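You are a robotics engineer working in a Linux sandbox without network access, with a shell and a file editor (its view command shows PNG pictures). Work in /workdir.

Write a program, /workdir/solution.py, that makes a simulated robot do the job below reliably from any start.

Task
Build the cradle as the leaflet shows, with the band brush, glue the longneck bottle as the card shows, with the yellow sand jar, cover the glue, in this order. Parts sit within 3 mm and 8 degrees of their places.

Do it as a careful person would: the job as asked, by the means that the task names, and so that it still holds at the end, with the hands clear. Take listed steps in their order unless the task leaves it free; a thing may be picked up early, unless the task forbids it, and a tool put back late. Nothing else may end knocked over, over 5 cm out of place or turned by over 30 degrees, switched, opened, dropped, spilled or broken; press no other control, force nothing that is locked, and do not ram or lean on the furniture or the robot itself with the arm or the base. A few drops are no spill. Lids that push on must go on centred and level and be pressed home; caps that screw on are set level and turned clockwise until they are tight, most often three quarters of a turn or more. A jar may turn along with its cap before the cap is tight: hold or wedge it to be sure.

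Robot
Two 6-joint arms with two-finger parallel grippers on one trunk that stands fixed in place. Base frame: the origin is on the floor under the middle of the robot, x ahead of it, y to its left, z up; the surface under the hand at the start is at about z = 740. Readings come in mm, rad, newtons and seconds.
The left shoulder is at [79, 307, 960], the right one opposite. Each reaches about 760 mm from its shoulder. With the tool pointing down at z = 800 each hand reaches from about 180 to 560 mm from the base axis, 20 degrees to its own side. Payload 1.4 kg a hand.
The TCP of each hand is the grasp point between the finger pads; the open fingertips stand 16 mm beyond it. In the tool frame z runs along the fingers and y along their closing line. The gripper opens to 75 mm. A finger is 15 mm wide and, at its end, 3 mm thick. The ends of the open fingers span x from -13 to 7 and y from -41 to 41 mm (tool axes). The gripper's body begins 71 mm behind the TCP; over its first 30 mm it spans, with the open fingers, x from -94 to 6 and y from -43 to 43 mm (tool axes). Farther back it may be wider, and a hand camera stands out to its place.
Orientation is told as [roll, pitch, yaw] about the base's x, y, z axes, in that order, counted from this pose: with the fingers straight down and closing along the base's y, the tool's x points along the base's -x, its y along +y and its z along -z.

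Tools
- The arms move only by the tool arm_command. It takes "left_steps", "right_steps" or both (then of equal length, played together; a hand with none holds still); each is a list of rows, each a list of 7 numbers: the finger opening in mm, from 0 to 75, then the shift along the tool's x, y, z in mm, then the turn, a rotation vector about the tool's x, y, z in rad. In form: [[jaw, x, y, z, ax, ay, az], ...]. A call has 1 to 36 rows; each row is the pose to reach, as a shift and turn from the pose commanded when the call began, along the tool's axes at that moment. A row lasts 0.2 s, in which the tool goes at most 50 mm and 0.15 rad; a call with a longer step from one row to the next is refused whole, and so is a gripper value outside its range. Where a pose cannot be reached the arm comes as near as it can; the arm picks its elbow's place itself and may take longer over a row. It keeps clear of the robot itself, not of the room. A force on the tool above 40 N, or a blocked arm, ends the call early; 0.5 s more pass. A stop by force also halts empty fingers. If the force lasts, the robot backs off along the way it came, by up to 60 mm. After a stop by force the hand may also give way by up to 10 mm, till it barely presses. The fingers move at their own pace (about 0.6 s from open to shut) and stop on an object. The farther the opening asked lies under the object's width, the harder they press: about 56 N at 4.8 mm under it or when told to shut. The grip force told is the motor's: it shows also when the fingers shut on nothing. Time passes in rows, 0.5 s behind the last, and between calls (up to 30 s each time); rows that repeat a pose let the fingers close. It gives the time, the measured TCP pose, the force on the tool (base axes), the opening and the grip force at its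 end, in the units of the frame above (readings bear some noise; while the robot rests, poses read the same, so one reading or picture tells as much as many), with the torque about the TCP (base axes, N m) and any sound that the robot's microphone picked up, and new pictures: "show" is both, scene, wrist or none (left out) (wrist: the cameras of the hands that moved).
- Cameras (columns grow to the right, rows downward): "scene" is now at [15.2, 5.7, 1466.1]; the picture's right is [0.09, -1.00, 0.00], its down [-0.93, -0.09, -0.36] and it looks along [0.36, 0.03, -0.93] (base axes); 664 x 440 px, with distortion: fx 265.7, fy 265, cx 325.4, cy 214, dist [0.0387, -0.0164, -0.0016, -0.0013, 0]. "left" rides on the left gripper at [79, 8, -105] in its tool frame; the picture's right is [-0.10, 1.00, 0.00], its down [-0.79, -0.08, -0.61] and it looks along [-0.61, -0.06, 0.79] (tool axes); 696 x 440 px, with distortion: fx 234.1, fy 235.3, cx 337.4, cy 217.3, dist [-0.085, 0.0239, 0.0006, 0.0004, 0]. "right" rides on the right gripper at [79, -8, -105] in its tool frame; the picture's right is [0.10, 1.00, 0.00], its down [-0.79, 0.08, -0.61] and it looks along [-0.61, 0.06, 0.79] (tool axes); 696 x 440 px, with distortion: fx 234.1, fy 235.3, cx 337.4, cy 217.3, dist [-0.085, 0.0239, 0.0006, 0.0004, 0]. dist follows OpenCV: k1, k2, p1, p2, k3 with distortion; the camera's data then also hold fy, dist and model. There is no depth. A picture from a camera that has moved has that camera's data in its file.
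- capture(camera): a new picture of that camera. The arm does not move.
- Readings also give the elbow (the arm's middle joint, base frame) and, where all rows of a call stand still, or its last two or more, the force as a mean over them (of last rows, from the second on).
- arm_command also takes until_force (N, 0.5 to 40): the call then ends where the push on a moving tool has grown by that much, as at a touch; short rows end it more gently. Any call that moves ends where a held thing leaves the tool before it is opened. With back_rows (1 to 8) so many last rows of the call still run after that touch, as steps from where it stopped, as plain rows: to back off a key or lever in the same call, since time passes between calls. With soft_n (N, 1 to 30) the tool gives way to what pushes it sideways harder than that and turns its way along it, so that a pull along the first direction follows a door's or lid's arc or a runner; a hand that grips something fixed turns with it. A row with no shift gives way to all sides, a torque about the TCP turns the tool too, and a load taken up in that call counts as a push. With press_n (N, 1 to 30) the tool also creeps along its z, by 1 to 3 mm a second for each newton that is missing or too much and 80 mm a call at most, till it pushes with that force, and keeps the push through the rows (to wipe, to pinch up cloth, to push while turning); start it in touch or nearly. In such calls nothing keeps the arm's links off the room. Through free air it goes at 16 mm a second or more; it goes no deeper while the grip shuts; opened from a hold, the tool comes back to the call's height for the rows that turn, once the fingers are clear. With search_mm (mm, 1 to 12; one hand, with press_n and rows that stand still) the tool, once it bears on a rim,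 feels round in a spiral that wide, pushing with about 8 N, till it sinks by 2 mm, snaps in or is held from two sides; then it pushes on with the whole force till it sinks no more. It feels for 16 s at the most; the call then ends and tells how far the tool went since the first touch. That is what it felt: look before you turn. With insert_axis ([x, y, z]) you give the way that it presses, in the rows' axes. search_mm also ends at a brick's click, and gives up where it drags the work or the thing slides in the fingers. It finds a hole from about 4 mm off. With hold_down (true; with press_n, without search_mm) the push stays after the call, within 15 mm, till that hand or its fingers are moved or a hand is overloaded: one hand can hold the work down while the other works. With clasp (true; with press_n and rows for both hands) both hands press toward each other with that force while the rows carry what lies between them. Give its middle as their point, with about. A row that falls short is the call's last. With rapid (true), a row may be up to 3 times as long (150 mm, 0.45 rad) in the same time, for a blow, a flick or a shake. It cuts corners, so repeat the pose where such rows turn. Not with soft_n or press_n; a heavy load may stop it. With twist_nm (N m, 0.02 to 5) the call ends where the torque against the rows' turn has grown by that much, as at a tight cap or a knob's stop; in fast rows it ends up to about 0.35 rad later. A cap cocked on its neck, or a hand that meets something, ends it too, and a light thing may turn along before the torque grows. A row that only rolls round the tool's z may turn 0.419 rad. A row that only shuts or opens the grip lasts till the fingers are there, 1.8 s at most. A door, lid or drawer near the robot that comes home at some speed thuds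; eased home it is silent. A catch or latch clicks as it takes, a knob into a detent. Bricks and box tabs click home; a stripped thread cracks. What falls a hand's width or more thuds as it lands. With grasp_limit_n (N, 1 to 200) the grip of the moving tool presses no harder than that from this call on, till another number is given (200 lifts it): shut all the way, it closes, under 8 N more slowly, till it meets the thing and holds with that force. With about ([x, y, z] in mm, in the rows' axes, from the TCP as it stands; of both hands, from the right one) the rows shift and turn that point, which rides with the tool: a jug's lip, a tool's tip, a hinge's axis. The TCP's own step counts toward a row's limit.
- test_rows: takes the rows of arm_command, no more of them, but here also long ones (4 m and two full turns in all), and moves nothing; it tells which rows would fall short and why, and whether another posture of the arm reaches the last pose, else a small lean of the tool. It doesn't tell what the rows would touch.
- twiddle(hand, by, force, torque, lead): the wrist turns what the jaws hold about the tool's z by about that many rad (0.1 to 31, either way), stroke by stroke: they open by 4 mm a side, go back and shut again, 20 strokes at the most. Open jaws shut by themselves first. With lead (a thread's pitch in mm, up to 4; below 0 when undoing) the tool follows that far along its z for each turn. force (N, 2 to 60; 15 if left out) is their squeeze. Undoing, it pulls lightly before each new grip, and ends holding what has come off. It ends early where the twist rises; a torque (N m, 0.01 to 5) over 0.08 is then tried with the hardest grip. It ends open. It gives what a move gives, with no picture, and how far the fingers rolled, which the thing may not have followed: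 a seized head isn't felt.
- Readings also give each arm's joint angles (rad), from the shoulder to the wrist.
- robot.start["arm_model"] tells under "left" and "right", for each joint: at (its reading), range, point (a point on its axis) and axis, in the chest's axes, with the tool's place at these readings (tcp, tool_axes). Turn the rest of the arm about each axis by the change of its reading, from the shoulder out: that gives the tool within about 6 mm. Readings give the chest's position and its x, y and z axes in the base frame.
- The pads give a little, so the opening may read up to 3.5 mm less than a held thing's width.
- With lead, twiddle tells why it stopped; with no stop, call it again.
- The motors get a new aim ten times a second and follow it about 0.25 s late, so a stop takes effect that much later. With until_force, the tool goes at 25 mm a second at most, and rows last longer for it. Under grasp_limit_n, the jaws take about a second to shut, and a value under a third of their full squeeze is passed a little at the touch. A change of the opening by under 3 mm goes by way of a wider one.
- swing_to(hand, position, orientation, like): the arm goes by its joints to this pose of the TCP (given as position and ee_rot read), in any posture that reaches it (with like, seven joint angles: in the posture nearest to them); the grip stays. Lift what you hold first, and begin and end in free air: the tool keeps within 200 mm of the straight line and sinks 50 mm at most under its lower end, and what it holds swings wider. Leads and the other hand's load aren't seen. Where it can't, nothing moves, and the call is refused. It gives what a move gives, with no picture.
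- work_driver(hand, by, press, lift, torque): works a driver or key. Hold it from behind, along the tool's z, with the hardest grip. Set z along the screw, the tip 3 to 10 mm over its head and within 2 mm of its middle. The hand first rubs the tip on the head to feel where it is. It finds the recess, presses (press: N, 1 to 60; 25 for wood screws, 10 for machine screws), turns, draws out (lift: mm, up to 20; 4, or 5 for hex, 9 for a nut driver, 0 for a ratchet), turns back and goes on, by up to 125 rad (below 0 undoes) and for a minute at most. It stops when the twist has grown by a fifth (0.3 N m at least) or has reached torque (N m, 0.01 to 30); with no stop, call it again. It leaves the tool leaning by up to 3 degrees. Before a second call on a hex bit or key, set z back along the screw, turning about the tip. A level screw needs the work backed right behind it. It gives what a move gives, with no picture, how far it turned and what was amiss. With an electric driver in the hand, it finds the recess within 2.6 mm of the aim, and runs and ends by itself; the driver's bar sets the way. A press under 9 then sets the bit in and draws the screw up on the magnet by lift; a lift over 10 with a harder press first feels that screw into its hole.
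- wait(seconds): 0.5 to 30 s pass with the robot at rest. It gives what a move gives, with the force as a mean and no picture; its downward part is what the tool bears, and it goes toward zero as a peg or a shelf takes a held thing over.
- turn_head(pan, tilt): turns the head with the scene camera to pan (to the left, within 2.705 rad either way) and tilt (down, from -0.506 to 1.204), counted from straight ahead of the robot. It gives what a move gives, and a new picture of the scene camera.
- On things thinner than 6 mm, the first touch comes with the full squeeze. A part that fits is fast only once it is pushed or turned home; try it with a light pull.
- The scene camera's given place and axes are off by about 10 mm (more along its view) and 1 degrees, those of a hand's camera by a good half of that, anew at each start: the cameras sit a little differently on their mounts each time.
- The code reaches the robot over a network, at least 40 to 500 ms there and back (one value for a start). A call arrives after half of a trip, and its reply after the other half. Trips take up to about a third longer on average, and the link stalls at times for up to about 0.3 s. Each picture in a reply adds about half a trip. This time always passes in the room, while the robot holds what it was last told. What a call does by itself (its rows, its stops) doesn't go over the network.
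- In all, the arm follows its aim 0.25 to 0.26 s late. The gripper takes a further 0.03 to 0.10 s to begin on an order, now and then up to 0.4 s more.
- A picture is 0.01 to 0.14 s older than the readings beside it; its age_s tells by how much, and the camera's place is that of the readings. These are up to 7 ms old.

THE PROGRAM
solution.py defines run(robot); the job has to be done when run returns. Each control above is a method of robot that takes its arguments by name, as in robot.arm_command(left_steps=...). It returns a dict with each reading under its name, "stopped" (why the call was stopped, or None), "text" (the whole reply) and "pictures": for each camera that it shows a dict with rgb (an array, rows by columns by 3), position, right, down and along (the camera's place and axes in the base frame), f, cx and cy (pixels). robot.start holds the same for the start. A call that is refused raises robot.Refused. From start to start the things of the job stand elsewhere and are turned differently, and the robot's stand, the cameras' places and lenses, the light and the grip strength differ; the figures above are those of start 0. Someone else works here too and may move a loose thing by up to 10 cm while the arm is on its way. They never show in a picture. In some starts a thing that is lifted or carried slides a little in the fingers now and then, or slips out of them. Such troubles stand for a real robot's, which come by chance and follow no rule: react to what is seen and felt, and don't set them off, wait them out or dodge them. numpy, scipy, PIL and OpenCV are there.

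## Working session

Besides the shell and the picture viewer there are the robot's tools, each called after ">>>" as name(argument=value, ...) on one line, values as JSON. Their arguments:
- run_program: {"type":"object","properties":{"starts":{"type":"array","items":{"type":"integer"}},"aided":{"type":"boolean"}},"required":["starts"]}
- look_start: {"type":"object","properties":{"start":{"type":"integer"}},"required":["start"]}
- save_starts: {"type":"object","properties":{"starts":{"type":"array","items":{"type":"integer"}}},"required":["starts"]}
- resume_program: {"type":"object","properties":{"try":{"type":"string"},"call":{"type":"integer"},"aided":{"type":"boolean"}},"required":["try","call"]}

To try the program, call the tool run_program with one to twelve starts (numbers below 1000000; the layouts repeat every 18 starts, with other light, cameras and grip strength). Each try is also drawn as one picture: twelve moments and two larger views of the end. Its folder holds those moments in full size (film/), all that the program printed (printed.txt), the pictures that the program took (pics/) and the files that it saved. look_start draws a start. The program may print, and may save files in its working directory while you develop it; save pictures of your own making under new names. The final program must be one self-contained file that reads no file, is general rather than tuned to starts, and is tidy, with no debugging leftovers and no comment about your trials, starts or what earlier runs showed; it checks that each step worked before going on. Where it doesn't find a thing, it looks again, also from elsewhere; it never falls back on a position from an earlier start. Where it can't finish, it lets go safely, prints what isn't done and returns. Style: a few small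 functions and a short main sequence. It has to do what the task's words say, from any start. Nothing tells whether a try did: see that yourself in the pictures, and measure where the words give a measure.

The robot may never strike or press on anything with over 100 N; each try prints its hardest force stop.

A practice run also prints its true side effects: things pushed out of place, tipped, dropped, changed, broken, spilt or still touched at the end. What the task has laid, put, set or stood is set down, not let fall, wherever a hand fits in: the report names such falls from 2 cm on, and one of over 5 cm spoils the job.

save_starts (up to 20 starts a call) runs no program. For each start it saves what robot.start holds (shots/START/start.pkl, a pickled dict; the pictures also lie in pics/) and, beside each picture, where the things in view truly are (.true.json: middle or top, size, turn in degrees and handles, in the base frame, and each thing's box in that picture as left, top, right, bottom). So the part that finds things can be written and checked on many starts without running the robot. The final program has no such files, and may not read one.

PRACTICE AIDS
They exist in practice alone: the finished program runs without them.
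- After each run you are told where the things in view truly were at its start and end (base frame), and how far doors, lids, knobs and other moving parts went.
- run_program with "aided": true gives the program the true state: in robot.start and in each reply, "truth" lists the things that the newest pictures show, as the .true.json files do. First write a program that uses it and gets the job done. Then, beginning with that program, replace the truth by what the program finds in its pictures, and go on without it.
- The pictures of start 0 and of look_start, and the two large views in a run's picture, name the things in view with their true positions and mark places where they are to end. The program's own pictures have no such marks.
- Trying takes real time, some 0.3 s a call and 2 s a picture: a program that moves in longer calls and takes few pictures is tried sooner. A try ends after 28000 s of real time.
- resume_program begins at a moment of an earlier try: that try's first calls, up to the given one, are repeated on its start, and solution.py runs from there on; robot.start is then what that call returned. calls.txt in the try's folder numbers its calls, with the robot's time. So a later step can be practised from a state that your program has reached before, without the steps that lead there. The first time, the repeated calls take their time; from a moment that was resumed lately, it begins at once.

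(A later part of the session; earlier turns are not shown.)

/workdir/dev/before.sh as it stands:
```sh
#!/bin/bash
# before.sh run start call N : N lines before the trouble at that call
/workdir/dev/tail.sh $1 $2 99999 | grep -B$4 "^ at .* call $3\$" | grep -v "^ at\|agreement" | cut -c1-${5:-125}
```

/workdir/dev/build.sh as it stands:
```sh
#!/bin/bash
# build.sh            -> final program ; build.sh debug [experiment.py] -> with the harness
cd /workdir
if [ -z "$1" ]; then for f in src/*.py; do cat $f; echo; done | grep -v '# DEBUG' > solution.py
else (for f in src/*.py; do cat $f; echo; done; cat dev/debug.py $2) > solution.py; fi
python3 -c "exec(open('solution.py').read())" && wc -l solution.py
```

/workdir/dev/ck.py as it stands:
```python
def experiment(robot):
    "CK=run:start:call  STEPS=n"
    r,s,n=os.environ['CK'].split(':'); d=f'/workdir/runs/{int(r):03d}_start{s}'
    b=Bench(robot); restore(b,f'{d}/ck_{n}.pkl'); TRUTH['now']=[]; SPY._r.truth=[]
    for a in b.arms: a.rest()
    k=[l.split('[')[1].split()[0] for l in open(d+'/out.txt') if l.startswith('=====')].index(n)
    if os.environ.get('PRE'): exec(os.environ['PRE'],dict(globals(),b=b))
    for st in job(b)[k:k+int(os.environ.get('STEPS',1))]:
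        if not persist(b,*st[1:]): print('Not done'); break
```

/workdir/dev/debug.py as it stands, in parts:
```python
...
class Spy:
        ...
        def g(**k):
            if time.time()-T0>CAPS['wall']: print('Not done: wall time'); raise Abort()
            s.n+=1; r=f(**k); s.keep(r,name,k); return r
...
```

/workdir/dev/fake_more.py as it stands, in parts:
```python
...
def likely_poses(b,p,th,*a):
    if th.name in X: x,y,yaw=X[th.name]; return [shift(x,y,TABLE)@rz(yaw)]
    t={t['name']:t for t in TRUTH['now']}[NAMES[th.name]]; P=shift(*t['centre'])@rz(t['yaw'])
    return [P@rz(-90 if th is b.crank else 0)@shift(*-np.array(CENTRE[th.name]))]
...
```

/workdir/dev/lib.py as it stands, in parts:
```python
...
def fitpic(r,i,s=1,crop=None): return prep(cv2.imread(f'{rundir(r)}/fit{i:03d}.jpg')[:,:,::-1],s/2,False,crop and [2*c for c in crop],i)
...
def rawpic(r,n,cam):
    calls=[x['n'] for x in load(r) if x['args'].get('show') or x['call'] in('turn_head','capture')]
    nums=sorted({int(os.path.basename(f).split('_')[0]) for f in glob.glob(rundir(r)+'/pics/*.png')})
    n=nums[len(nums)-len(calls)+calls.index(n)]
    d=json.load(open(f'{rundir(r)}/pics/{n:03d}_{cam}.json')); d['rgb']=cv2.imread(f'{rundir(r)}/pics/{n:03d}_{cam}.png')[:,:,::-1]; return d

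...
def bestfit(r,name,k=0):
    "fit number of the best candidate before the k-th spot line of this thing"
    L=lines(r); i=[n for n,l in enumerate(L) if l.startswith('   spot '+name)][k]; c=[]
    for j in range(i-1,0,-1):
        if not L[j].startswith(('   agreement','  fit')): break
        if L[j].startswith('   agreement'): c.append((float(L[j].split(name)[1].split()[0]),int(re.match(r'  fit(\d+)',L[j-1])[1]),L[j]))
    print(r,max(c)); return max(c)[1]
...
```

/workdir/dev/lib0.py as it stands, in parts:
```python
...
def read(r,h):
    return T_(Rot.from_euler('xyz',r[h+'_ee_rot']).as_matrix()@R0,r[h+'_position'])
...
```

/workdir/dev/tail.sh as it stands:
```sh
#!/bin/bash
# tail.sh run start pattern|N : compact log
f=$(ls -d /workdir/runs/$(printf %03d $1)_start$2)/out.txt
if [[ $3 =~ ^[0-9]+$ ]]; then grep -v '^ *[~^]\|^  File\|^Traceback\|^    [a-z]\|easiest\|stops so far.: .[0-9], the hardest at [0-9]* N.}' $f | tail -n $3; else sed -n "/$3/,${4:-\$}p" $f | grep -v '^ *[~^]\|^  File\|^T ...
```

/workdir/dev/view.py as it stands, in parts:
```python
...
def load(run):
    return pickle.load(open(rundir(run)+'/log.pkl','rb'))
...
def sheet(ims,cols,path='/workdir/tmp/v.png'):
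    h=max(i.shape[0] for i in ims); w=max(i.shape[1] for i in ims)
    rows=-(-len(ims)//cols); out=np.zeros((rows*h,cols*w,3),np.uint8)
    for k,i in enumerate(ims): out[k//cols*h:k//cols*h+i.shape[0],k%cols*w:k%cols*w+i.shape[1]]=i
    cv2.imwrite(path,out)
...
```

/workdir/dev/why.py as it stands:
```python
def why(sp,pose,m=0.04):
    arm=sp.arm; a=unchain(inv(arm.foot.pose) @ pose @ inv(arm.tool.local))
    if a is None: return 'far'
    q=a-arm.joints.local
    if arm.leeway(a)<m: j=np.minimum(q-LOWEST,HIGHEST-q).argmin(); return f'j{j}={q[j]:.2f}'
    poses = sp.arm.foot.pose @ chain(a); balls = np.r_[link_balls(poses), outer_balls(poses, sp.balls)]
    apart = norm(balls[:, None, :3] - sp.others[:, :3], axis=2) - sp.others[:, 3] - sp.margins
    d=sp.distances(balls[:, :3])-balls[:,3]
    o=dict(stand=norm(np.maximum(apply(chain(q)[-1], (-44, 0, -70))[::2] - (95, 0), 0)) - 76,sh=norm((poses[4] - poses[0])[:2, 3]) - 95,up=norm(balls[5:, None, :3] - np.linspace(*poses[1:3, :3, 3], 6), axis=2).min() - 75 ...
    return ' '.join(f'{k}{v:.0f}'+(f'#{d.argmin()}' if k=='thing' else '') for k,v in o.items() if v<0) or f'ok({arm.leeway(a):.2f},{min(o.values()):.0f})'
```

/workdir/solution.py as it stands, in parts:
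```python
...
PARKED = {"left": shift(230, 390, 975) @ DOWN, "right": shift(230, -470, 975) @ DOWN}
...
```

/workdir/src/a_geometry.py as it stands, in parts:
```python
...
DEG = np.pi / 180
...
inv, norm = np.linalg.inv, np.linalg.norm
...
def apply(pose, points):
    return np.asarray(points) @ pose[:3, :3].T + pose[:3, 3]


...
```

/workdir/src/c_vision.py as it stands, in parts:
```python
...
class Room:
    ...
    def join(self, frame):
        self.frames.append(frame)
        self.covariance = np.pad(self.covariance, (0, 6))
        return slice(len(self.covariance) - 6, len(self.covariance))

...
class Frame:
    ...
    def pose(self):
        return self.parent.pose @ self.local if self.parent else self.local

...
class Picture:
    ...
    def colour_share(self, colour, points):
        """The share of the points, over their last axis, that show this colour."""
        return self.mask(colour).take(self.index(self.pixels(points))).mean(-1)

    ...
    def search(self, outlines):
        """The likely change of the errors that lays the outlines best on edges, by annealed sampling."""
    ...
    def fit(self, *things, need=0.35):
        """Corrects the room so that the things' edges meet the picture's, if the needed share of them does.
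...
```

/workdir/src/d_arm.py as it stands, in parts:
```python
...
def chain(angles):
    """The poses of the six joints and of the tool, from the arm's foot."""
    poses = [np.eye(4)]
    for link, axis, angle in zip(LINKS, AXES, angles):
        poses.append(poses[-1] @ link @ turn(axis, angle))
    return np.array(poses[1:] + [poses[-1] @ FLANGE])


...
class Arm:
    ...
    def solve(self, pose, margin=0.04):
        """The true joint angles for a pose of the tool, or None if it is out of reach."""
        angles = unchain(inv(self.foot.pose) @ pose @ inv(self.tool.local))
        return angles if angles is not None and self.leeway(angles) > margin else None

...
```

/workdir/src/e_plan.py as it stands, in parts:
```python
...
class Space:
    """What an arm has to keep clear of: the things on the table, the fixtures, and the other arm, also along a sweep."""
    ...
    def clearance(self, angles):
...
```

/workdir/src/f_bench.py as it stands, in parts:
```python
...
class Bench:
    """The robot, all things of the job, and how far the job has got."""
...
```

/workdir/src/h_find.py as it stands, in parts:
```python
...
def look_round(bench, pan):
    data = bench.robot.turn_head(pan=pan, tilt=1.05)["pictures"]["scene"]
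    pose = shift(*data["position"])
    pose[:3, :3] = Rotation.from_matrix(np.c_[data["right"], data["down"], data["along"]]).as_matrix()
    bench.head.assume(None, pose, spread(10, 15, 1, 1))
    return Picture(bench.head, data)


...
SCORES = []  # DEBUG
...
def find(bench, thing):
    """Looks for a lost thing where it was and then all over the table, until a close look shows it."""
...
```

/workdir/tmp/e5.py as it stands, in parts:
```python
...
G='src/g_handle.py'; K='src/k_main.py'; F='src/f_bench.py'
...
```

```bash
cd /workdir; cat src/h_find.py; grep -n "agreement pan\|spot pan\|===== set_bed" runs/033_start189/out.txt | cut -c1-110 | awk 'NR<=14 || /spot/'
```

```text
# ---------------------------------------------------------------- finding things

SURE = 0.35
BRUSH_REST = shift(-42.4, -45, 25.3)


def look_round(bench, pan):
    data = bench.robot.turn_head(pan=pan, tilt=1.05)["pictures"]["scene"]
    pose = shift(*data["position"])
    pose[:3, :3] = Rotation.from_matrix(np.c_[data["right"], data["down"], data["along"]]).as_matrix()
    bench.head.assume(None, pose, spread(10, 15, 1, 1))
    return Picture(bench.head, data)


def see_table(bench, picture):
    """Finds the edges of the blue table top, and takes all beyond its left edge for a wall."""
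    mask = cv2.morphologyEx(np.uint8(picture.mask("blue")), cv2.MORPH_OPEN, np.ones((5, 5)))
    if mask.sum() < 2000:
        raise Trouble("the table is not seen")
    eye = picture.camera.place
    places = eye + picture.rays(np.argwhere(mask)[:, ::-1]) * (TABLE - eye[2])
    bench.table_corners = np.percentile(places[:, :2], (0.5, 99.5), axis=0)
    bench.fixtures.solid += block(-200, 2000, bench.table_corners[1, 1], 2000, 0, 2000).unmarked()


def from_above(thing, rest):
    """Short pieces of the edges that a resting thing and its load show from above, and their patches."""
    parts = [(part, rest @ inv(thing.pose) @ part.pose) for part in thing.with_load()]
    edges = []
    for part, pose in parts:
        facing = part.solid.edges[:, 2:] @ pose[2, :3]
        edges += list(apply(pose, part.solid.edges[(facing.max(1) > 0.01) & ((facing.min(1) <= 0.01) | part.solid.sharp), :2]))
    starts, ends = np.array(edges).transpose(1, 0, 2)
    lengths = norm(ends - starts, axis=1)
    marks = np.linspace(0, lengths.sum(), 70, endpoint=False)
    which = np.searchsorted(lengths.cumsum(), marks)
    along = unit(ends - starts)[which]
    points = ends[which] - along * (lengths.cumsum()[which] - marks)[:, None]
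    return points, points + along, [(colour, apply(pose, spots)) for part, pose in parts for colour, spots in part.patches]


def placed(places, points):
    """The points for each place on the table, given as x, y and yaw."""
    (x, y, z), (ahead, left, yaw) = np.atleast_3d(np.float32(points).T), np.array(places.T, np.float32, order="C")
    cos, sin = np.cos(yaw), np.sin(yaw)
    return np.array(np.broadcast_arrays(ahead + cos * x - sin * y, left + sin * x + cos * y, TABLE + z)).T


def settle(picture, rays, starts, ends, patches):
    """Throws many copies of a shape onto these lines of sight and lets the best of them climb; returns scores and places."""
    def rate(places, blur):
        if len(places) > 800:
            return np.concatenate([rate(half, blur) for half in np.array_split(places, 2)])
        pixels = picture.pixels(placed(places, starts))
        normals = (picture.pixels(placed(places, ends)) - pixels)[..., ::-1] * np.float32([1, -1])
        colours = np.mean([picture.colour_share(colour, placed(places, spots)) for colour, spots in patches], 0)
        return picture.edge_score(pixels, normals, blur) * (0.15 + colours ** 2)

    eye, places = picture.camera.place, np.c_[np.zeros((12000, 2)), RANDOM.uniform(0, 2 * np.pi, 12000)]
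    spots = placed(places, RANDOM.choice(patches[0][1], (len(places), 1)))[:, 0]
    places[:, :2] = (eye + RANDOM.choice(rays, len(places)) * (spots[:, 2:] - eye[2]) - spots)[:, :2]
    step = (eye[2] - TABLE) / picture.focus[0] / np.array([1, 1, norm(starts[:, :2], axis=1).mean()])
    scores = rate(places, 8) + rate(places, 4)
    for blur, keep in ((8, 900), (4, 600), (4, 400), (4, 300), (2, 200), (2, 150), (1, 100), (1, 100)):
        places = places[np.argsort(-scores)[:keep], None] + RANDOM.normal(size=(keep, 10, 3)) * step * np.linspace(0, blur, 10)[:, None]
        scores = rate(places.reshape(-1, 3), blur).reshape(keep, -1)
        places, scores = places[range(keep), scores.argmax(1)], scores.max(1)
    return zip(scores, places)


def likely_poses(bench, picture, thing, corners, apart, height=0):
    """Where a thing may lie between these corners, best first, and this far apart."""
    eye, (colour, spots) = picture.camera.place, thing.patches[0]
    known = bench.room.triangles(but=(bench.bed, bench.parts_tray, bench.bottle_tray, *thing.with_load())) - eye

    def open_rays(pixels):
        """The lines of sight that reach the table between the corners and meet no known thing."""
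        rays = picture.rays(pixels) if len(pixels) else np.zeros((0, 3))
        sights = rays * (TABLE + 1 - eye[2])
        places = (eye + sights)[:, :2]
        return rays[((places > corners[0]) & (places < corners[1])).all(1) & ~hidden(sights, known)]

    rays = open_rays(RANDOM.permutation(np.argwhere(picture.mask(colour)))[:12000, ::-1])
    tries = [(score, shift(x, y, TABLE) @ turn(2, yaw) @ rest) for rest in up(height, thing.rests) if len(rays)
             for score, (x, y, yaw) in settle(picture, rays, *from_above(thing, rest))]
    poses = []
    for score, pose in sorted(tries, key=lambda entry: -entry[0]):
        if (score > 0.15 and len(poses) < 5 and all(misfit(thing, pose, other) > apart for other in poses)
                and len(open_rays(picture.pixels(apply(pose, spots)))) > 0.4 * len(spots)):
            poses.append(pose)
            SCORES.append(round(score, 2))  # DEBUG
    return poses


def misfit(thing, pose, other):
    """How far apart two poses of a thing are, unless it looks the same in them."""
    points = thing.solid.points[::len(thing.solid.points) // 20 + 1]
    return norm((pose @ thing.twins - other) @ np.c_[points, np.ones(len(points))].T, axis=1).mean(1).min()
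SCORES = []  # DEBUG


def agreement(picture, thing):
    """Fits a thing and its load to the picture, and tells how well edges and colours then agree (0 to 1)."""
    parts = thing.with_load()
    share = picture.fit(*parts) and picture.weakest_half
    colours = [picture.colour_share(colour, apply(part.pose, spots)) for part in parts for colour, spots in part.patches]
    in_view = picture.in_view(thing)
    print('   agreement', thing.name, round(share, 2), np.round(colours, 1), round(in_view, 2), thing.place.round())  # DEBUG
    return share * (0.3 + 0.7 * np.mean(colours)) * min(1, in_view / (0.5 if parts[1:] else 0.8)) ** 2


def bring_to_rest(bench, picture, thing):
    """Moves a thing along its line of sight, which one picture leaves in doubt, until it touches what is under it."""
    space, points = Space(bench.left, [thing]), apply(thing.pose, thing.solid.points)
    steps = np.outer(np.arange(-14, 15), unit(thing.place - picture.camera.place))
    thing.local = shift(*min(steps, key=lambda step: abs(space.distances(points + step).min()) + norm(step) / 3)) @ thing.local
    thing.doubt(spread(2, 2, 2, 1))


def spot(bench, picture, thing):
    """Finds a thing in a close picture, where it is thought to be or near there; tells if it did."""
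    thing.attach(None)
    start = best = bench.room.state()
    most, guess, near = SURE, thing.pose, thing.place[:2] + [[-150], [150]]
    for height in [0] if thing.slack is FLAT else [2, 18, 40]:
        for pose in [guess] * (height < 9) + likely_poses(bench, picture, thing, near, 10, height):
            thing.assume(None, pose, thing.slack)
            score = agreement(picture, thing) - height / 500
            if score > most:
                most, best = score, bench.room.state()
            bench.room.restore(start)
        if most > 0.6:
            break
    bench.room.restore(best)
    if most > SURE and thing.slack is not FLAT:
        bring_to_rest(bench, picture, thing)
    print('   spot', thing.name, round(most, 2), thing.place.round(), truth_error(thing))  # DEBUG
    return most > SURE


def look_closely(bench, thing):
    arm = min(bench.arms, key=lambda arm: norm(thing.place - arm.foot.place) + 300 * bool(arm.held))
    park(arm.other)
    face(arm, thing, distance=260)
    return spot(bench, arm.look(), thing)


def overviews(bench):
    """Pictures of the whole table: from the head, then from the hands."""
    for pan in (0, 0.6, -0.6):
        park(*bench.arms)
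        yield look_round(bench, pan)
    for (x, y, lean), arm in itertools.product(((250, 400, 0), (290, 130, 0), (430, 300, 15)), bench.arms):
        park(arm.other)
        travel(arm, shift(x, y * arm.side, 975) @ ry(-lean) @ DOWN)
        yield arm.look()


def find(bench, thing):
    """Looks for a lost thing where it was and then all over the table, until a close look shows it."""
    guesses = (pose for picture in overviews(bench) for pose in likely_poses(bench, picture, thing, bench.table_corners, 60)[:2])
    searched = [NOWHERE[:3, 3]]
    for pose in itertools.chain([thing.pose], guesses):
        if (norm(pose[:3, 3] - searched, axis=1) < 40).sum() < 2:
            searched.append(pose[:3, 3])
            thing.assume(None, pose, thing.slack)
            with contextlib.suppress(NoWay):
                if look_closely(bench, thing):
                    thing.lost = False
                    return
    raise Trouble(f"the {thing.name} is not to be found")


def pack_trays(bench):
    """Expects each part in the rests that its tray has for it."""
    for part, rest in zip((*bench.cheeks, bench.stop, bench.fork, bench.guard, *bench.rollers),
                          (shift(-95, 75, 6), shift(-40, 75, 6), shift(15, 75, 6), shift(75, 75, 6),
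                           shift(-62, -2, 6) @ rz(90), shift(-62, -105, 22), shift(-62, -50, 22))):
        part.assume(bench.parts_tray, rest, spread(0.5, 0.2, 0.5, 0.5))
    bench.bottle.assume(bench.bottle_tray, shift(-116, 28, 39), spread(0.7, 0.3, 0.3, 0.3))
    bench.brush.assume(bench.bottle_tray, BRUSH_REST, spread(0.7, 0.3, 0.7, 0.3))


def survey(bench):
    """Finds all things roughly from the head, and then each of them closely."""
    park(*bench.arms)
    for arm in bench.arms:
        arm.look().fit(arm.tool)
    picture = look_round(bench, 0)
    see_table(bench, picture)
    pack_trays(bench)
    things = bench.bed, bench.parts_tray, bench.bottle_tray, bench.glue_jar, bench.sand_jar, bench.crank, bench.pan
    for thing in (bench.leaflet, bench.card, *things):
        thing.assume(None, [*likely_poses(bench, picture, thing, bench.table_corners, 30), NOWHERE][0], 2 * FLAT)
        if thing not in things and agreement(picture, thing) < SURE:
            thing.local = NOWHERE
    find(bench, bench.bed)
    for arm in bench.arms:
        park(arm.other)
        face(arm, bench.bed, unit(np.array([-1, arm.side, 1.5])), 260)
        arm.look().fit(bench.bed)
    for thing in things[1:]:
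        find(bench, thing)


def glance(bench):
    """Unless a hand is busy, checks from the head that the tall things still stand where they were."""
    if bench.left.held or bench.right.held:
        return
    park(*bench.arms)
    picture = look_round(bench, 0)
    picture.fit(*bench.bed.with_load(), bench.parts_tray, bench.bottle_tray)
    for thing in (bench.leaflet, bench.card):
        refit(thing, [picture], 3 * FLAT)
    for jar in (bench.glue_jar, bench.sand_jar):
        if not jar.parent and picture.colour_share(jar.patches[0][0], apply(jar.pose, jar.patches[0][1])) < 0.3:
            find(bench, jar)
79:   agreement pan 0.35 [0.7] 0.97 [ 500. -130.  742.]
81:   agreement pan 0.4 [0.8] 0.42 [ 555. -134.  752.]
83:   agreement pan 0.37 [0.8] 0.42 [ 555. -133.  754.]
85:   agreement pan 0.25 [0.8] 0.42 [ 553. -137.  751.]
87:   agreement pan 0.0 [1.] 0.44 [ 556. -160.  742.]
89:   agreement pan 0.56 [0.8] 0.61 [ 547. -132.  746.]
91:   agreement pan 0.42 [0.8] 0.81 [ 534. -140.  765.]
93:   agreement pan 0.42 [0.8] 0.81 [ 535. -145.  764.]
95:   agreement pan 0.42 [0.8] 0.83 [ 534. -143.  765.]
97:   agreement pan 0.28 [1.] 1.0 [ 507. -263.  751.]
99:   agreement pan 0.48 [0.8] 0.94 [ 528. -141.  769.]
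101:   agreement pan 0.51 [0.8] 1.0 [ 526. -143.  772.]
103:   agreement pan 0.25 [1.] 1.0 [ 496. -243.  780.]
105:   agreement pan 0.2 [1.] 1.0 [ 518. -267.  775.]
110:   spot pan 0.37 [ 526. -143.  772.] [-99.2 527.4 -25.5]
813:   spot pan 0.35 [ 528. -140.  767.] [-101.1  524.5  -21.4]
847:   spot pan 0.5 [ 521. -138.  774.] [-94.4 522.4 -27.9]
893:   spot pan 0.4 [ 522. -153.  786.] [-97.7 537.3 -39.5]
937:   spot pan 0.35 [ 519. -147.  784.] [-94.4 531.4 -37.5]
971:   spot pan 0.5 [ 497. -136.  746.] [-70.5 520.1  -0.1]
1016:   spot pan 0.35 [ 497. -136.  746.] [-70.6 520.1  -0.1]
1050:   spot pan 0.45 [ 521. -141.  773.] [-93.6 525.3 -26.7]
```

```bash
cd /workdir/dev; python3 - <<'E'
from lib import *
import collections
H={'cheek':42,'fork':69,'end stop':86,'guard':96,'pan':22}; O=collections.defaultdict(list); G=[]
for d in sorted(glob.glob('/workdir/runs/03[0123]_*')):
    for blk in open(d+'/out.txt').read().split('===== set_part ')[1:]:
        n=blk.split(' [')[0]; s=re.findall(r'   sits \[(.*)\]',blk); p=re.findall(r'   press 2 \[.*\] \[(.*)\]',blk)
        if s and n in H:
            v=np.array(s[0].split(),float); O[n].append(np.hypot(v[0]+H[n]*v[4]*DEG,v[1]-H[n]*v[3]*DEG))
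            if n=='guard': G.append((float(p[-1].split()[4]),v[4]))
for n in O: print(n,np.sort(O[n])[::-1][:10])
print(' '.join(f'{a:.1f}>{b:.1f}' for a,b in sorted(G,key=lambda g:-abs(g[0]))))
E
```

```text
cheek [1.  0.8 0.7 0.7 0.7 0.7 0.6 0.6 0.6 0.6]
pan [1.2 1.2 1.1 1.1 1.  1.  0.9 0.8 0.8 0.8]
end stop [1.6 1.2 1.2 1.1 1.  1.  1.  1.  0.9 0.9]
fork [1.3 1.1 1.  1.  1.  0.8 0.7 0.7 0.7 0.7]
guard [4.8 3.8 3.8 3.7 3.6 3.2 1.7 1.2 1.2 1. ]
0.5>0.3 0.5>-0.1 0.5>-0.3 -0.5>0.3 -0.4>0.1 -0.4>0.2 -0.4>-2.5 0.3>-0.2 -0.3>0.2 0.3>-0.1 -0.3>0.2 0.3>0.1 0.2>-0.2 0.2>2.5 0.2>0.1 0.2>1.9 -0.2>0.3 -0.2>0.2 -0.2>0.4 0.2>-1.9 -0.2>0.2 0.2>2.2 0.2>0.1 -0.2>0.3 0.1>0.2 0.1>0.1 -0.1>0.3 -0.1>0.3 0.1>0.1 -0.1>-0.1 -0.1>0.2 0.1>-2.0 -0.1>0.1 -0.1>0.2 0.0>0.1
```

```bash
cd /workdir/dev; python3 - <<'E'
from lib import *
import collections
O=collections.defaultdict(list)
for d in sorted(glob.glob('/workdir/runs/03[0123]_*')):
    t=open(d+'/out.txt').read(); k=t.find('===== set_bed')
    for m in re.finditer(r'   spot ([a-z ]+) ([\d.]+) \[.*?\] \[(.*)\]',t):
        e=norm(np.array(m[3].split(),float)); s=float(m[2])
        if s>.35: O[m[1],e<25,m.start()<k].append(s)
for n in sorted(O): print(n,len(O[n]),sorted(O[n],reverse=not n[1])[:9])
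sheet([rawpic('33:189',[x['n'] for x in load('33:189') if x['call']=='turn_head'][0],'scene')['rgb'][:,:,::-1],fitpic('33:189',bestfit('33:189','pan'),1)],2)
E
```

```text
('bed', np.True_, False) 16 [0.4, 0.43, 0.43, 0.48, 0.66, 0.77, 0.77, 0.78, 0.79]
('bed', np.True_, True) 51 [0.5, 0.52, 0.53, 0.53, 0.56, 0.59, 0.6, 0.6, 0.61]
('bottle', np.True_, False) 2 [0.39, 0.48]
('bottle tray', np.True_, True) 51 [0.48, 0.51, 0.51, 0.52, 0.54, 0.55, 0.6, 0.6, 0.61]
('cheek', np.True_, False) 7 [0.44, 0.71, 0.73, 0.77, 0.77, 0.81, 0.82]
('crank', np.False_, True) 2 [0.38, 0.36]
('crank', np.True_, False) 14 [0.7, 0.71, 0.71, 0.71, 0.71, 0.74, 0.77, 0.78, 0.8]
('crank', np.True_, True) 46 [0.57, 0.57, 0.63, 0.64, 0.64, 0.65, 0.65, 0.67, 0.67]
('glue jar', np.True_, False) 1 [0.84]
('glue jar', np.True_, True) 50 [0.36, 0.38, 0.39, 0.39, 0.49, 0.51, 0.51, 0.51, 0.52]
('guard', np.True_, False) 2 [0.57, 0.85]
('pan', np.False_, False) 4 [0.5, 0.5, 0.45, 0.4]
('pan', np.False_, True) 4 [0.93, 0.92, 0.67, 0.37]
('pan', np.True_, False) 5 [0.78, 0.79, 0.94, 0.95, 0.97]
('pan', np.True_, True) 44 [0.64, 0.64, 0.7, 0.72, 0.73, 0.74, 0.76, 0.78, 0.79]
('parts tray', np.True_, True) 51 [0.51, 0.54, 0.55, 0.56, 0.57, 0.57, 0.59, 0.59, 0.59]
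('roller', np.True_, False) 8 [0.72, 0.73, 0.76, 0.78, 0.84, 0.85, 0.89, 0.92]
('sand jar', np.True_, False) 28 [0.63, 0.65, 0.67, 0.67, 0.7, 0.7, 0.7, 0.73, 0.74]
('sand jar', np.True_, True) 50 [0.57, 0.6, 0.63, 0.65, 0.66, 0.66, 0.68, 0.68, 0.69]
33:189 (0.56, 38, '   agreement pan 0.56 [0.8] 0.61 [ 547. -132.  746.]')
```

View /workdir/tmp/v.png

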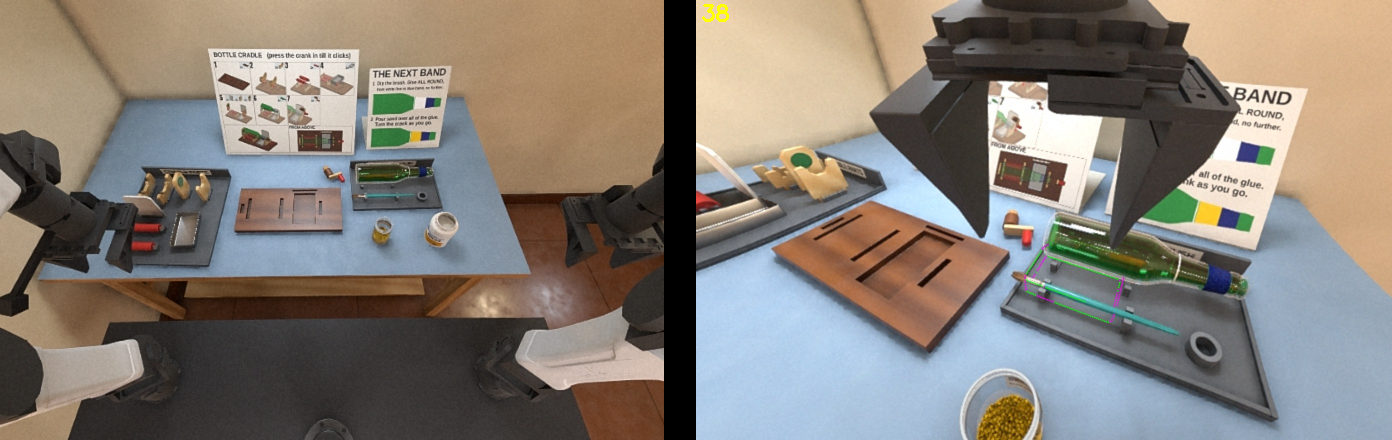

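```bash
cd /workdir/dev; grep -n '"grey"' ../src/c_vision.py; grep -H "spot pan 0.\(9[23]\|67\)" ../runs/03*/out.txt | awk '{ if ($0 ~ /\[ *-?[2-9][0-9]\.[0-9]| -?[2-9][0-9]\.[0-9] /) print }' | cut -c9-120 | head -5; cat > pantest.py <<'E'
from lib import *
class R: 
    Refused=Exception
for d in sorted(glob.glob('/workdir/runs/03[0123]_*')):
    r=f"{d[-12:-9]}:{d[-3:]}"; L=load(r); txt=open(d+'/out.txt').read(); m=re.search(r'===== set_bed +\[(\d+)',txt)
    if not m: continue
    T=[t for x in L[:12] for t in x.get('truth') or [] if t['name']=='catch pan'][0]
    if T['centre'][2]<755 and len(sys.argv)<2: continue
    R.start=L[0]; b=Bench(R); st=pickle.load(open(f'{d}/ck_{m[1]}.pkl','rb')); F=b.room.frames; b.room.covariance=np.pad(st['cov'],(0,6*len(F)-len(st['cov']))); b.__dict__.update(st['extra'])
    for f,(n,l,p,lost) in zip(F,st['frames']): f.local=l; f.parent=None if p is None else F[p]
    data=rawpic(r,[x['n'] for x in L if x['call']=='turn_head'][0],'scene'); R.turn_head=lambda **k:dict(pictures=dict(scene=data))
    pic=look_round(b,0); pic.fit(b.bed,b.parts_tray,b.bottle_tray); SCORES.clear()
    P=likely_poses(b,pic,b.pan,b.table_corners,60)
    print(r,apply(inv(b.parts_tray.pose),T['centre']).round(),' '.join(f"{s:.2f}{'*' if norm(p[:2,3]-T['centre'][:2])<40 else ''}" for s,p in zip(SCORES,P)),[round(float(pic.colour_share('grey',apply(p,b.pan.patches[0][1]))),1) for p in P])
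E
python3 pantest.py
```

```text
101:           "dark": ((-60, 300), (0, 70), (0, 150)), "grey": ((-60, 300), (0, 75), (40, 255)),
030:126 [ 70. -35.  17.] 0.63* 0.60 0.57 0.49 [1.0, 1.0, 1.0, 1.0]
030:133 [ 57. -37.  17.] 0.63* [1.0]
030:134 [ 68. -60.  17.] 0.68* [1.0]
030:135 [ 52. -38.  17.] 0.66* [1.0]
030:136 [ 63. -26.  17.] 0.64* [1.0]
030:137 [ 67. -64.  17.] 0.67* [1.0]
030:138 [ 65. -64.  17.] 0.61* [1.0]
030:141 [ 68. -62.  17.] 0.64* 0.59 [1.0, 1.0]
030:142 [ 49. -79.  17.] 0.68* 0.60 0.59 0.48 [1.0, 1.0, 1.0, 1.0]
031:144 [ 74. -34.  17.] 0.67* 0.59 0.49 0.47 [1.0, 1.0, 1.0, 1.0]
031:145 [ 66. -83.  17.] 0.68* [1.0]
031:149 [ 68. -79.  17.] 0.68* 0.61 [1.0, 1.0]
031:150 [ 68. -75.  17.] 0.70* [1.0]
031:151 [ 56. -38.  17.] 0.66* [1.0]
031:152 [ 65. -70.  17.] 0.58* 0.56 0.56 0.56 [1.0, 1.0, 1.0, 0.9]
031:153 [ 48. -51.  17.] 0.66* [1.0]
031:154 [ 61. -27.  17.] 0.65* [1.0]
031:155 [ 65. -70.  17.] 0.68* [1.0]
032:156 [ 64. -69.  17.] 0.64* [1.0]
032:157 [ 69. -71.  17.] 0.69* 0.63 0.60 0.57 0.52 [1.0, 1.0, 1.0, 1.0, 1.0]
032:158 [ 70. -65.  17.] 0.65* 0.55 0.51 [1.0, 1.0, 1.0]
032:159 [ 66. -68.  17.] 0.57* 0.53 [1.0, 1.0]
032:160 [ 53. -73.  17.] 0.73* 0.60 0.53 [1.0, 1.0, 1.0]
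032:161 [ 69. -71.  17.] 0.63* 0.58 0.51 0.51 0.47 [1.0, 1.0, 1.0, 1.0, 1.0]
032:167 [ 69. -63.  17.] 0.66* [1.0]
032:169 [ 58. -33.  17.] 0.65* [1.0]
032:170 [ 68. -69.  17.] 0.65* 0.58 [1.0, 1.0]
032:172 [ 62. -33.  17.] 0.65* [1.0]
033:157 [ 65. -75.  17.] 0.70* 0.61 0.61 [1.0, 1.0, 1.0]
033:159 [ 64. -64.  17.] 0.59* [1.0]
033:160 [ 53. -86.  17.] 0.73* 0.60 0.56 0.53 [1.0, 1.0, 1.0, 1.0]
033:167 [ 66. -69.  17.] 0.66* 0.58 [1.0, 1.0]
033:180 [ 68. -45.  17.] 0.61* 0.57 0.52 0.50 [1.0, 1.0, 1.0, 1.0]
033:181 [ 67. -70.  17.] 0.65* [1.0]
033:186 [ 68. -68.  17.] 0.68* [1.0]
033:189 [ 52. -36.  17.] 0.60* [1.0]
033:191 [ 63. -65.  17.] 0.66* [1.0]
```

```bash
cd /workdir; dev/tail.sh 33 160 22 | cut -c1-140 | head -14; dev/before.sh 33 159 429 12 150; dev/before.sh 33 159 432 3 250; dev/build.sh debug dev/ck.py; cat > tmp/pre.py <<'E'
exec(open('/workdir/dev/why.py').read(),globals())
for a in b.arms:
    sp=Space(a); print(a.name,a.tool.place,a.angles,sp.clearance(a.angles),why(sp,a.tool.pose),'| park',why(sp,PARKED[a.name]))
E
CK=33:160:322 STEPS=0 PRE="exec(open('/workdir/tmp/pre.py').read())" python3 dev/fake.py 0 | tail -5
```

```text
 fit259 [322] bed+cheek 10 0.73 [0.6 -0.6 -0.2 0 0 0 ] T [-1.3 -2.7 0.1]
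 fit260 [322] bed+cheek 10 0.72 [-1.7 3.2 -0.3 0.2 0.1 0 ] T [-0.4 -2.8 0.1]
 fit261 [322] bottle 1 0.59 [0.3 0.4 0.2 -0.1 0.2 -0.1] T [-0.5 -3.1 0 ]
 fit262 [322] bottle 1 0.71 [-0.2 -0.3 -0.2 0.1 -0.3 0 ] T [-0.6 -2.9 -0.2]
 fit263 [322] bottle 1 0.48 [1.7 -5.4 -5.3 2.3 -0.5 0.6] T [-5.6 -2.1 3.3]
 fit264 [322] bottle 1 0.72 [0.6 3.9 3.6 -1.1 0.3 -0.1] T [-2.3 -4.3 0.9]
 fit265 [322] bottle 1 0.75 [0.9 -1.8 0.6 -0.3 0.2 0.6] T [-1.5 -3.4 -0.4]
 fit266 [322] bottle 1 0.53 [0.1 0.6 -1.3 1.4 -0.3 -0.1] T [-1.4 -3.5 0.2]
 sits [0.2 0.25 -0.12 0 -0.16 -0.19]
===== set_crank [322] cpu 95 wall 21.2
Trouble: no clear way for the left arm
 at ['set_crank:1779', 'plug_in:1751', 'glance:1556', 'park:898', 'travel:889', 'route:875'] call 322
Trouble: no clear way for the left arm
 at ['get_clear:2129', 'park:898', 'travel:889', 'route:875'] call 326
 fit319 [417] crank 1 None FAIL [0 0 0 0 0 -0.] T [-3.4 12.1 -17.6]
 fit320 [417] crank 1 0.40 [-3.1 0.8 3.9 -10.9 4.5 -0.6] T [-3.3 15.5 -10.8]
 fit321 [417] crank 1 None FAIL [0 0 0 0 0 0.] T [-3.3 15.5 -10.8]
 fit322 [417] crank 1 0.33 FAIL [0 0 0 0 0 0.] T [-1.1 10.8 -2.4]
 fit323 [417] crank 1 None FAIL [0 0 0 0 0 0.] T [-1.1 10.8 -2.4]
 trim [17.06 0.92 -1.66 -0.2 0.16 -0.05]
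 in [7.06 0.48 -1.66 -0.25 -0.37 0.04]
 push 2 [-3.11 -1.72 -0.48 -0.36 0.34 0.21]
 push 3.5 [-3.84 -1.95 -0.49 -0.35 0.34 0.44]
 [425] arm_command {'heard': 'snap'}
 push 5 [-5.35 -2.32 -3.18 -0.37 0.24 0.85]
Trouble: the left arm fell short
 [431] arm_command {'stopped': 'stopped in row 1 (left hand): the force on the tool passed its limit at 40 N (the readings are from after the stop); the commanded pose is now the measured one', 'stops so far': '1, the hardest at 4
Trouble: stopped in row 1 (left hand): the force on the tool passed its limit at 40 N (the readings are from after the stop); the commanded pose is now the measured one
2306 solution.py
######## layout 0
threads [{}, 2, 2, 1]
left [185.06 109.1  990.31] [-1.17 -0.79  0.91 -0.95  0.33  0.32] 18.134087436372113 ok(0.60,18) | park ok(0.21,47)
right [299.32  -4.12 856.83] [ 0.9   0.64 -0.08 -0.57  0.02  0.17] 18.57915328391023 ok(0.51,19) | park ok(0.23,93)
END calls 2 t 1.9 cpu 1 wall 0
```

```bash
cd /workdir; cat > tmp/pre.py <<'E'
exec(open('/workdir/dev/why.py').read(),globals())
a=b.left; sp=Space(a); g=a.solve(PARKED['left'])
print([ (round(sp.clearance(q)),why(sp,a.foot.pose@chain(q)[-1])[:12]) for q in np.linspace(a.angles,g,12)], b.table_corners)
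E
CK=33:160:322 STEPS=0 PRE="exec(open('/workdir/tmp/pre.py').read())" python3 dev/fake.py 0 | tail -3; dev/before.sh 33 159 429 400 130 | sed -n '/===== set_crank/,$p' | grep -v "bed+\|bottle\|leaflet\|card" | awk '/fit/{k=$2; if (c[k]++>=2) next} {print}' | head -40; cd dev; python3 - <<'E'
from lib import *
L=load('33:159'); np.set_printoptions(precision=2)
for x in L[425:434]: print(x['n'],(x.get('caller') or [''])[-3:],x['left_position'],x['left_wrist_force'],x['left_gripper_width'],x.get('motors'),x['aims'][-1] if 'aims' in x else '')
E
```

```text
[(18, 'ok(0.59,18)'), (11, 'ok(0.63,11)'), (-2, 'other-2'), (-10, 'other-9'), (-3, 'other-3'), (15, 'ok(0.58,16)'), (24, 'ok(0.52,24)'), (28, 'ok(0.46,28)'), (34, 'ok(0.40,33)'), (39, 'ok(0.34,39)'), (42, 'ok(0.28,42)'), (47, 'ok(0.22,46)')] [[ 137.1  -553.92]
 [ 819.99  717.26]]
END calls 2 t 1.9 cpu 1 wall 0
===== set_crank [372] cpu 94 wall 23.1
 fit263 [378] crank 1 0.79 [-0.5 0.8 0.1 -0.7 1 0.6] T [5.8 5.2 1.1]
 fit264 [378] crank 1 0.79 [-0.2 0 0 0 0.1 0.1] T [5.8 5 1.2]
 grip right crank 13.6 [73.78 25.85 7.66] [-0.71 0.12 -0.7 ] [0.71 0.12 -0.7 ]
 fit265 [380] crank 1 0.66 [0.4 -0.5 1.9 0 -0.1 -0.1] T [6.2 5.5 0.1]
 fit266 [382] crank 1 0.67 [0.4 1.9 0.9 0.1 0.2 0.1] T [5.6 6 -0.1]
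 short [3.64 6.03 -3.38]
 short [0.51 1.01 -3.5 ]
 fit267 [390] crank 1 0.77 [2.2 4.7 0.6 -0.5 -0.6 -1.7] T [5.9 6.1 1 ]
 fit268 [390] crank 1 0.74 [-0.1 0.1 -0.1 -0.1 0 -0.1] T [5.8 6.1 1.1]
 grip left crank 23.6 [32.5 -7.42 0 ] [-0.37 0.93 0 ] [0.93 0.37 0 ]
 fit270 [392] crank 1 0.72 [0.5 0.1 0.3 -0.2 0.3 0.3] T [5.9 7.3 1.2]
 fit271 [394] crank 1 0.64 [0.1 -1 -1.3 -0.1 0.1 0.3] T [6.1 6.8 1.3]
 short [-0.32 0.9 1.18]
 short [-0.5 -0.07 1.14]
 fit278 [405] crank 1 0.69 [-0.1 -0.2 0.7 -0.8 0.2 0.1] T [5.4 6.7 1.2]
 fit279 [405] crank 1 0.70 [0.2 -0.5 -0.3 0 0 -0.2] T [5.2 6.5 0.8]
 fit288 [408] crank 1 0.71 [0 0 -0.1 -0.1 -0.2 0.1] T [4.9 6.8 0 ]
 fit289 [408] crank 1 0.69 [0.2 -0.4 -0.1 0 0 -0.1] T [4.8 6.7 -0.3]
 short [-0.37 -0.02 -2.18]
 short [-0.37 -0.02 -2.18]
 fit302 [417] crank 1 0.67 [-0.1 0.2 -0.1 -0.1 -0.1 0.1] T [5.8 7.1 0.5]
 fit303 [417] crank 1 None FAIL [0 0 0 0 0 -0.] T [5.8 7.1 0.5]
 trim [17.06 0.92 -1.66 -0.2 0.16 -0.05]
 in [7.06 0.48 -1.66 -0.25 -0.37 0.04]
 push 2 [-3.11 -1.72 -0.48 -0.36 0.34 0.21]
 push 3.5 [-3.84 -1.95 -0.49 -0.35 0.34 0.44]
 [425] arm_command {'heard': 'snap'}
 push 5 [-5.35 -2.32 -3.18 -0.37 0.24 0.85]
Trouble: the left arm fell short
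425 ['set_crank', 'plug_in', 'press_crank'] [492.2, -13.1, 824.6] [-0.3, 0.4, 0.2] 22.7 [-0.58  1.13 -0.87 -0.37 -0.4  -1.48] [-0.59  1.15 -0.87 -0.37 -0.46 -1.49]
426 ['set_crank', 'plug_in', 'press_crank'] [494.0, -11.2, 825.1] [3.0, -2.5, -0.6] 22.7 [-0.58  1.13 -0.87 -0.36 -0.4  -1.48] [-0.58  1.13 -0.87 -0.37 -0.4  -1.48]
427 ['plug_in', 'let_go', 'follow'] [492.3, -10.3, 824.3] [-4.3, 3.2, 0.1] 22.7 [-0.58  1.12 -0.86 -0.37 -0.4  -1.48] [-0.58  1.13 -0.87 -0.37 -0.4  -1.48]
428 ['set_crank', 'plug_in', 'let_go'] [493.3, -10.7, 824.6] [0.1, -1.1, 0.6] 35.7 [-0.58  1.13 -0.87 -0.37 -0.4  -1.48] [-0.58  1.13 -0.86 -0.37 -0.4  -1.48]
429 ['let_go', 'slide', 'follow'] [548.0, -22.8, 878.6] [-12.0, 5.9, 0.6] 36.3 [-0.54  1.17 -1.12 -0.37 -0.4  -1.51] [-0.53  1.21 -1.15 -0.13 -0.4  -1.53]
430 ['persist', 'get_clear', 'rest'] [532.4, -12.3, 837.1] [-28.4, 14.0, -6.2] 36.0 [-0.54  1.18 -1.01 -0.39 -0.4  -1.51] [-0.53  1.21 -1.15 -0.13 -0.4  -1.53]
431 [''] [517.9, -4.6, 808.7] [5.9, -2.2, 0.2] 35.7 None 
432 ['get_clear', 'let_go', 'follow'] [502.7, 4.3, 785.1] [4.4, -2.7, -1.2] 35.8 [-0.55  1.26 -0.98 -0.33 -0.4  -1.51] [-0.55  1.18 -1.01 -0.39 -0.4  -1.51]
433 ['persist', 'get_clear', 'rest'] [512.5, -1.9, 792.5] [6.2, -2.8, -1.5] 35.7 [-0.55  1.25 -0.97 -0.37 -0.4  -1.51] [-0.54  1.22 -0.97 -0.37 -0.4  -1.51]
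```

```bash
cd /workdir/dev; python3 - <<'E'
from lib import *
O=[]
for d in sorted(glob.glob('/workdir/runs/03[23]_*')):
    L=pickle.load(open(d+'/log.pkl','rb')); T=None
    for x in L:
        c=x.get('caller') or ['']
        if c[-3:]==['hold_knob','slide','follow']: T=x['tool']
        elif c[-3:]==['hold_knob','grip','rest'] and T is not None: O.append(apply(inv(x['tool']),T[:3,3])); T=None
O=np.array(O); print(len(O),O.mean(0),O.std(0)); 
for k in range(3): print(O[np.argsort(-abs(O[:,k]))[:4]].tolist().__repr__() and np.round(O[np.argsort(-abs(O[:,k]))[:4]],1).tolist())
S=np.array([m.split() for d in glob.glob('/workdir/runs/033_*') for m in re.findall(r'   short \[(.*)\]\n(?!   short)',open(d+'/out.txt').read())],float)
print(len(S),np.round(S[np.argsort(-abs(S[:,1]))[:12]],1).tolist())
E
```

```text
320 [ 0.7 -0.2 -0.5] [1.6 2.8 2.1]
[[5.6, -1.0, -1.1], [5.3, 2.5, -1.4], [4.9, -0.3, -1.3], [4.9, 4.7, -2.1]]
[[-3.3, -27.8, -17.9], [3.4, 7.1, -0.8], [-0.4, -6.0, 0.1], [1.0, -5.9, -1.1]]
[[-3.3, -27.8, -17.9], [-3.7, 5.5, 11.4], [3.4, -4.7, -9.3], [-2.5, 4.8, 9.2]]
178 [[-4.2, -7.7, -17.4], [-6.0, -7.6, -17.0], [-1.0, -5.9, -4.5], [-3.2, -4.7, -10.2], [-4.9, -4.6, -8.4], [-1.2, -2.0, 1.9], [-4.7, -1.7, -14.4], [0.0, 1.6, 1.1], [-2.0, -1.6, -13.5], [2.8, -1.5, 1.7], [-0.4, -1.4, -1.0], [-1.5, 1.2, 0.9]]
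```

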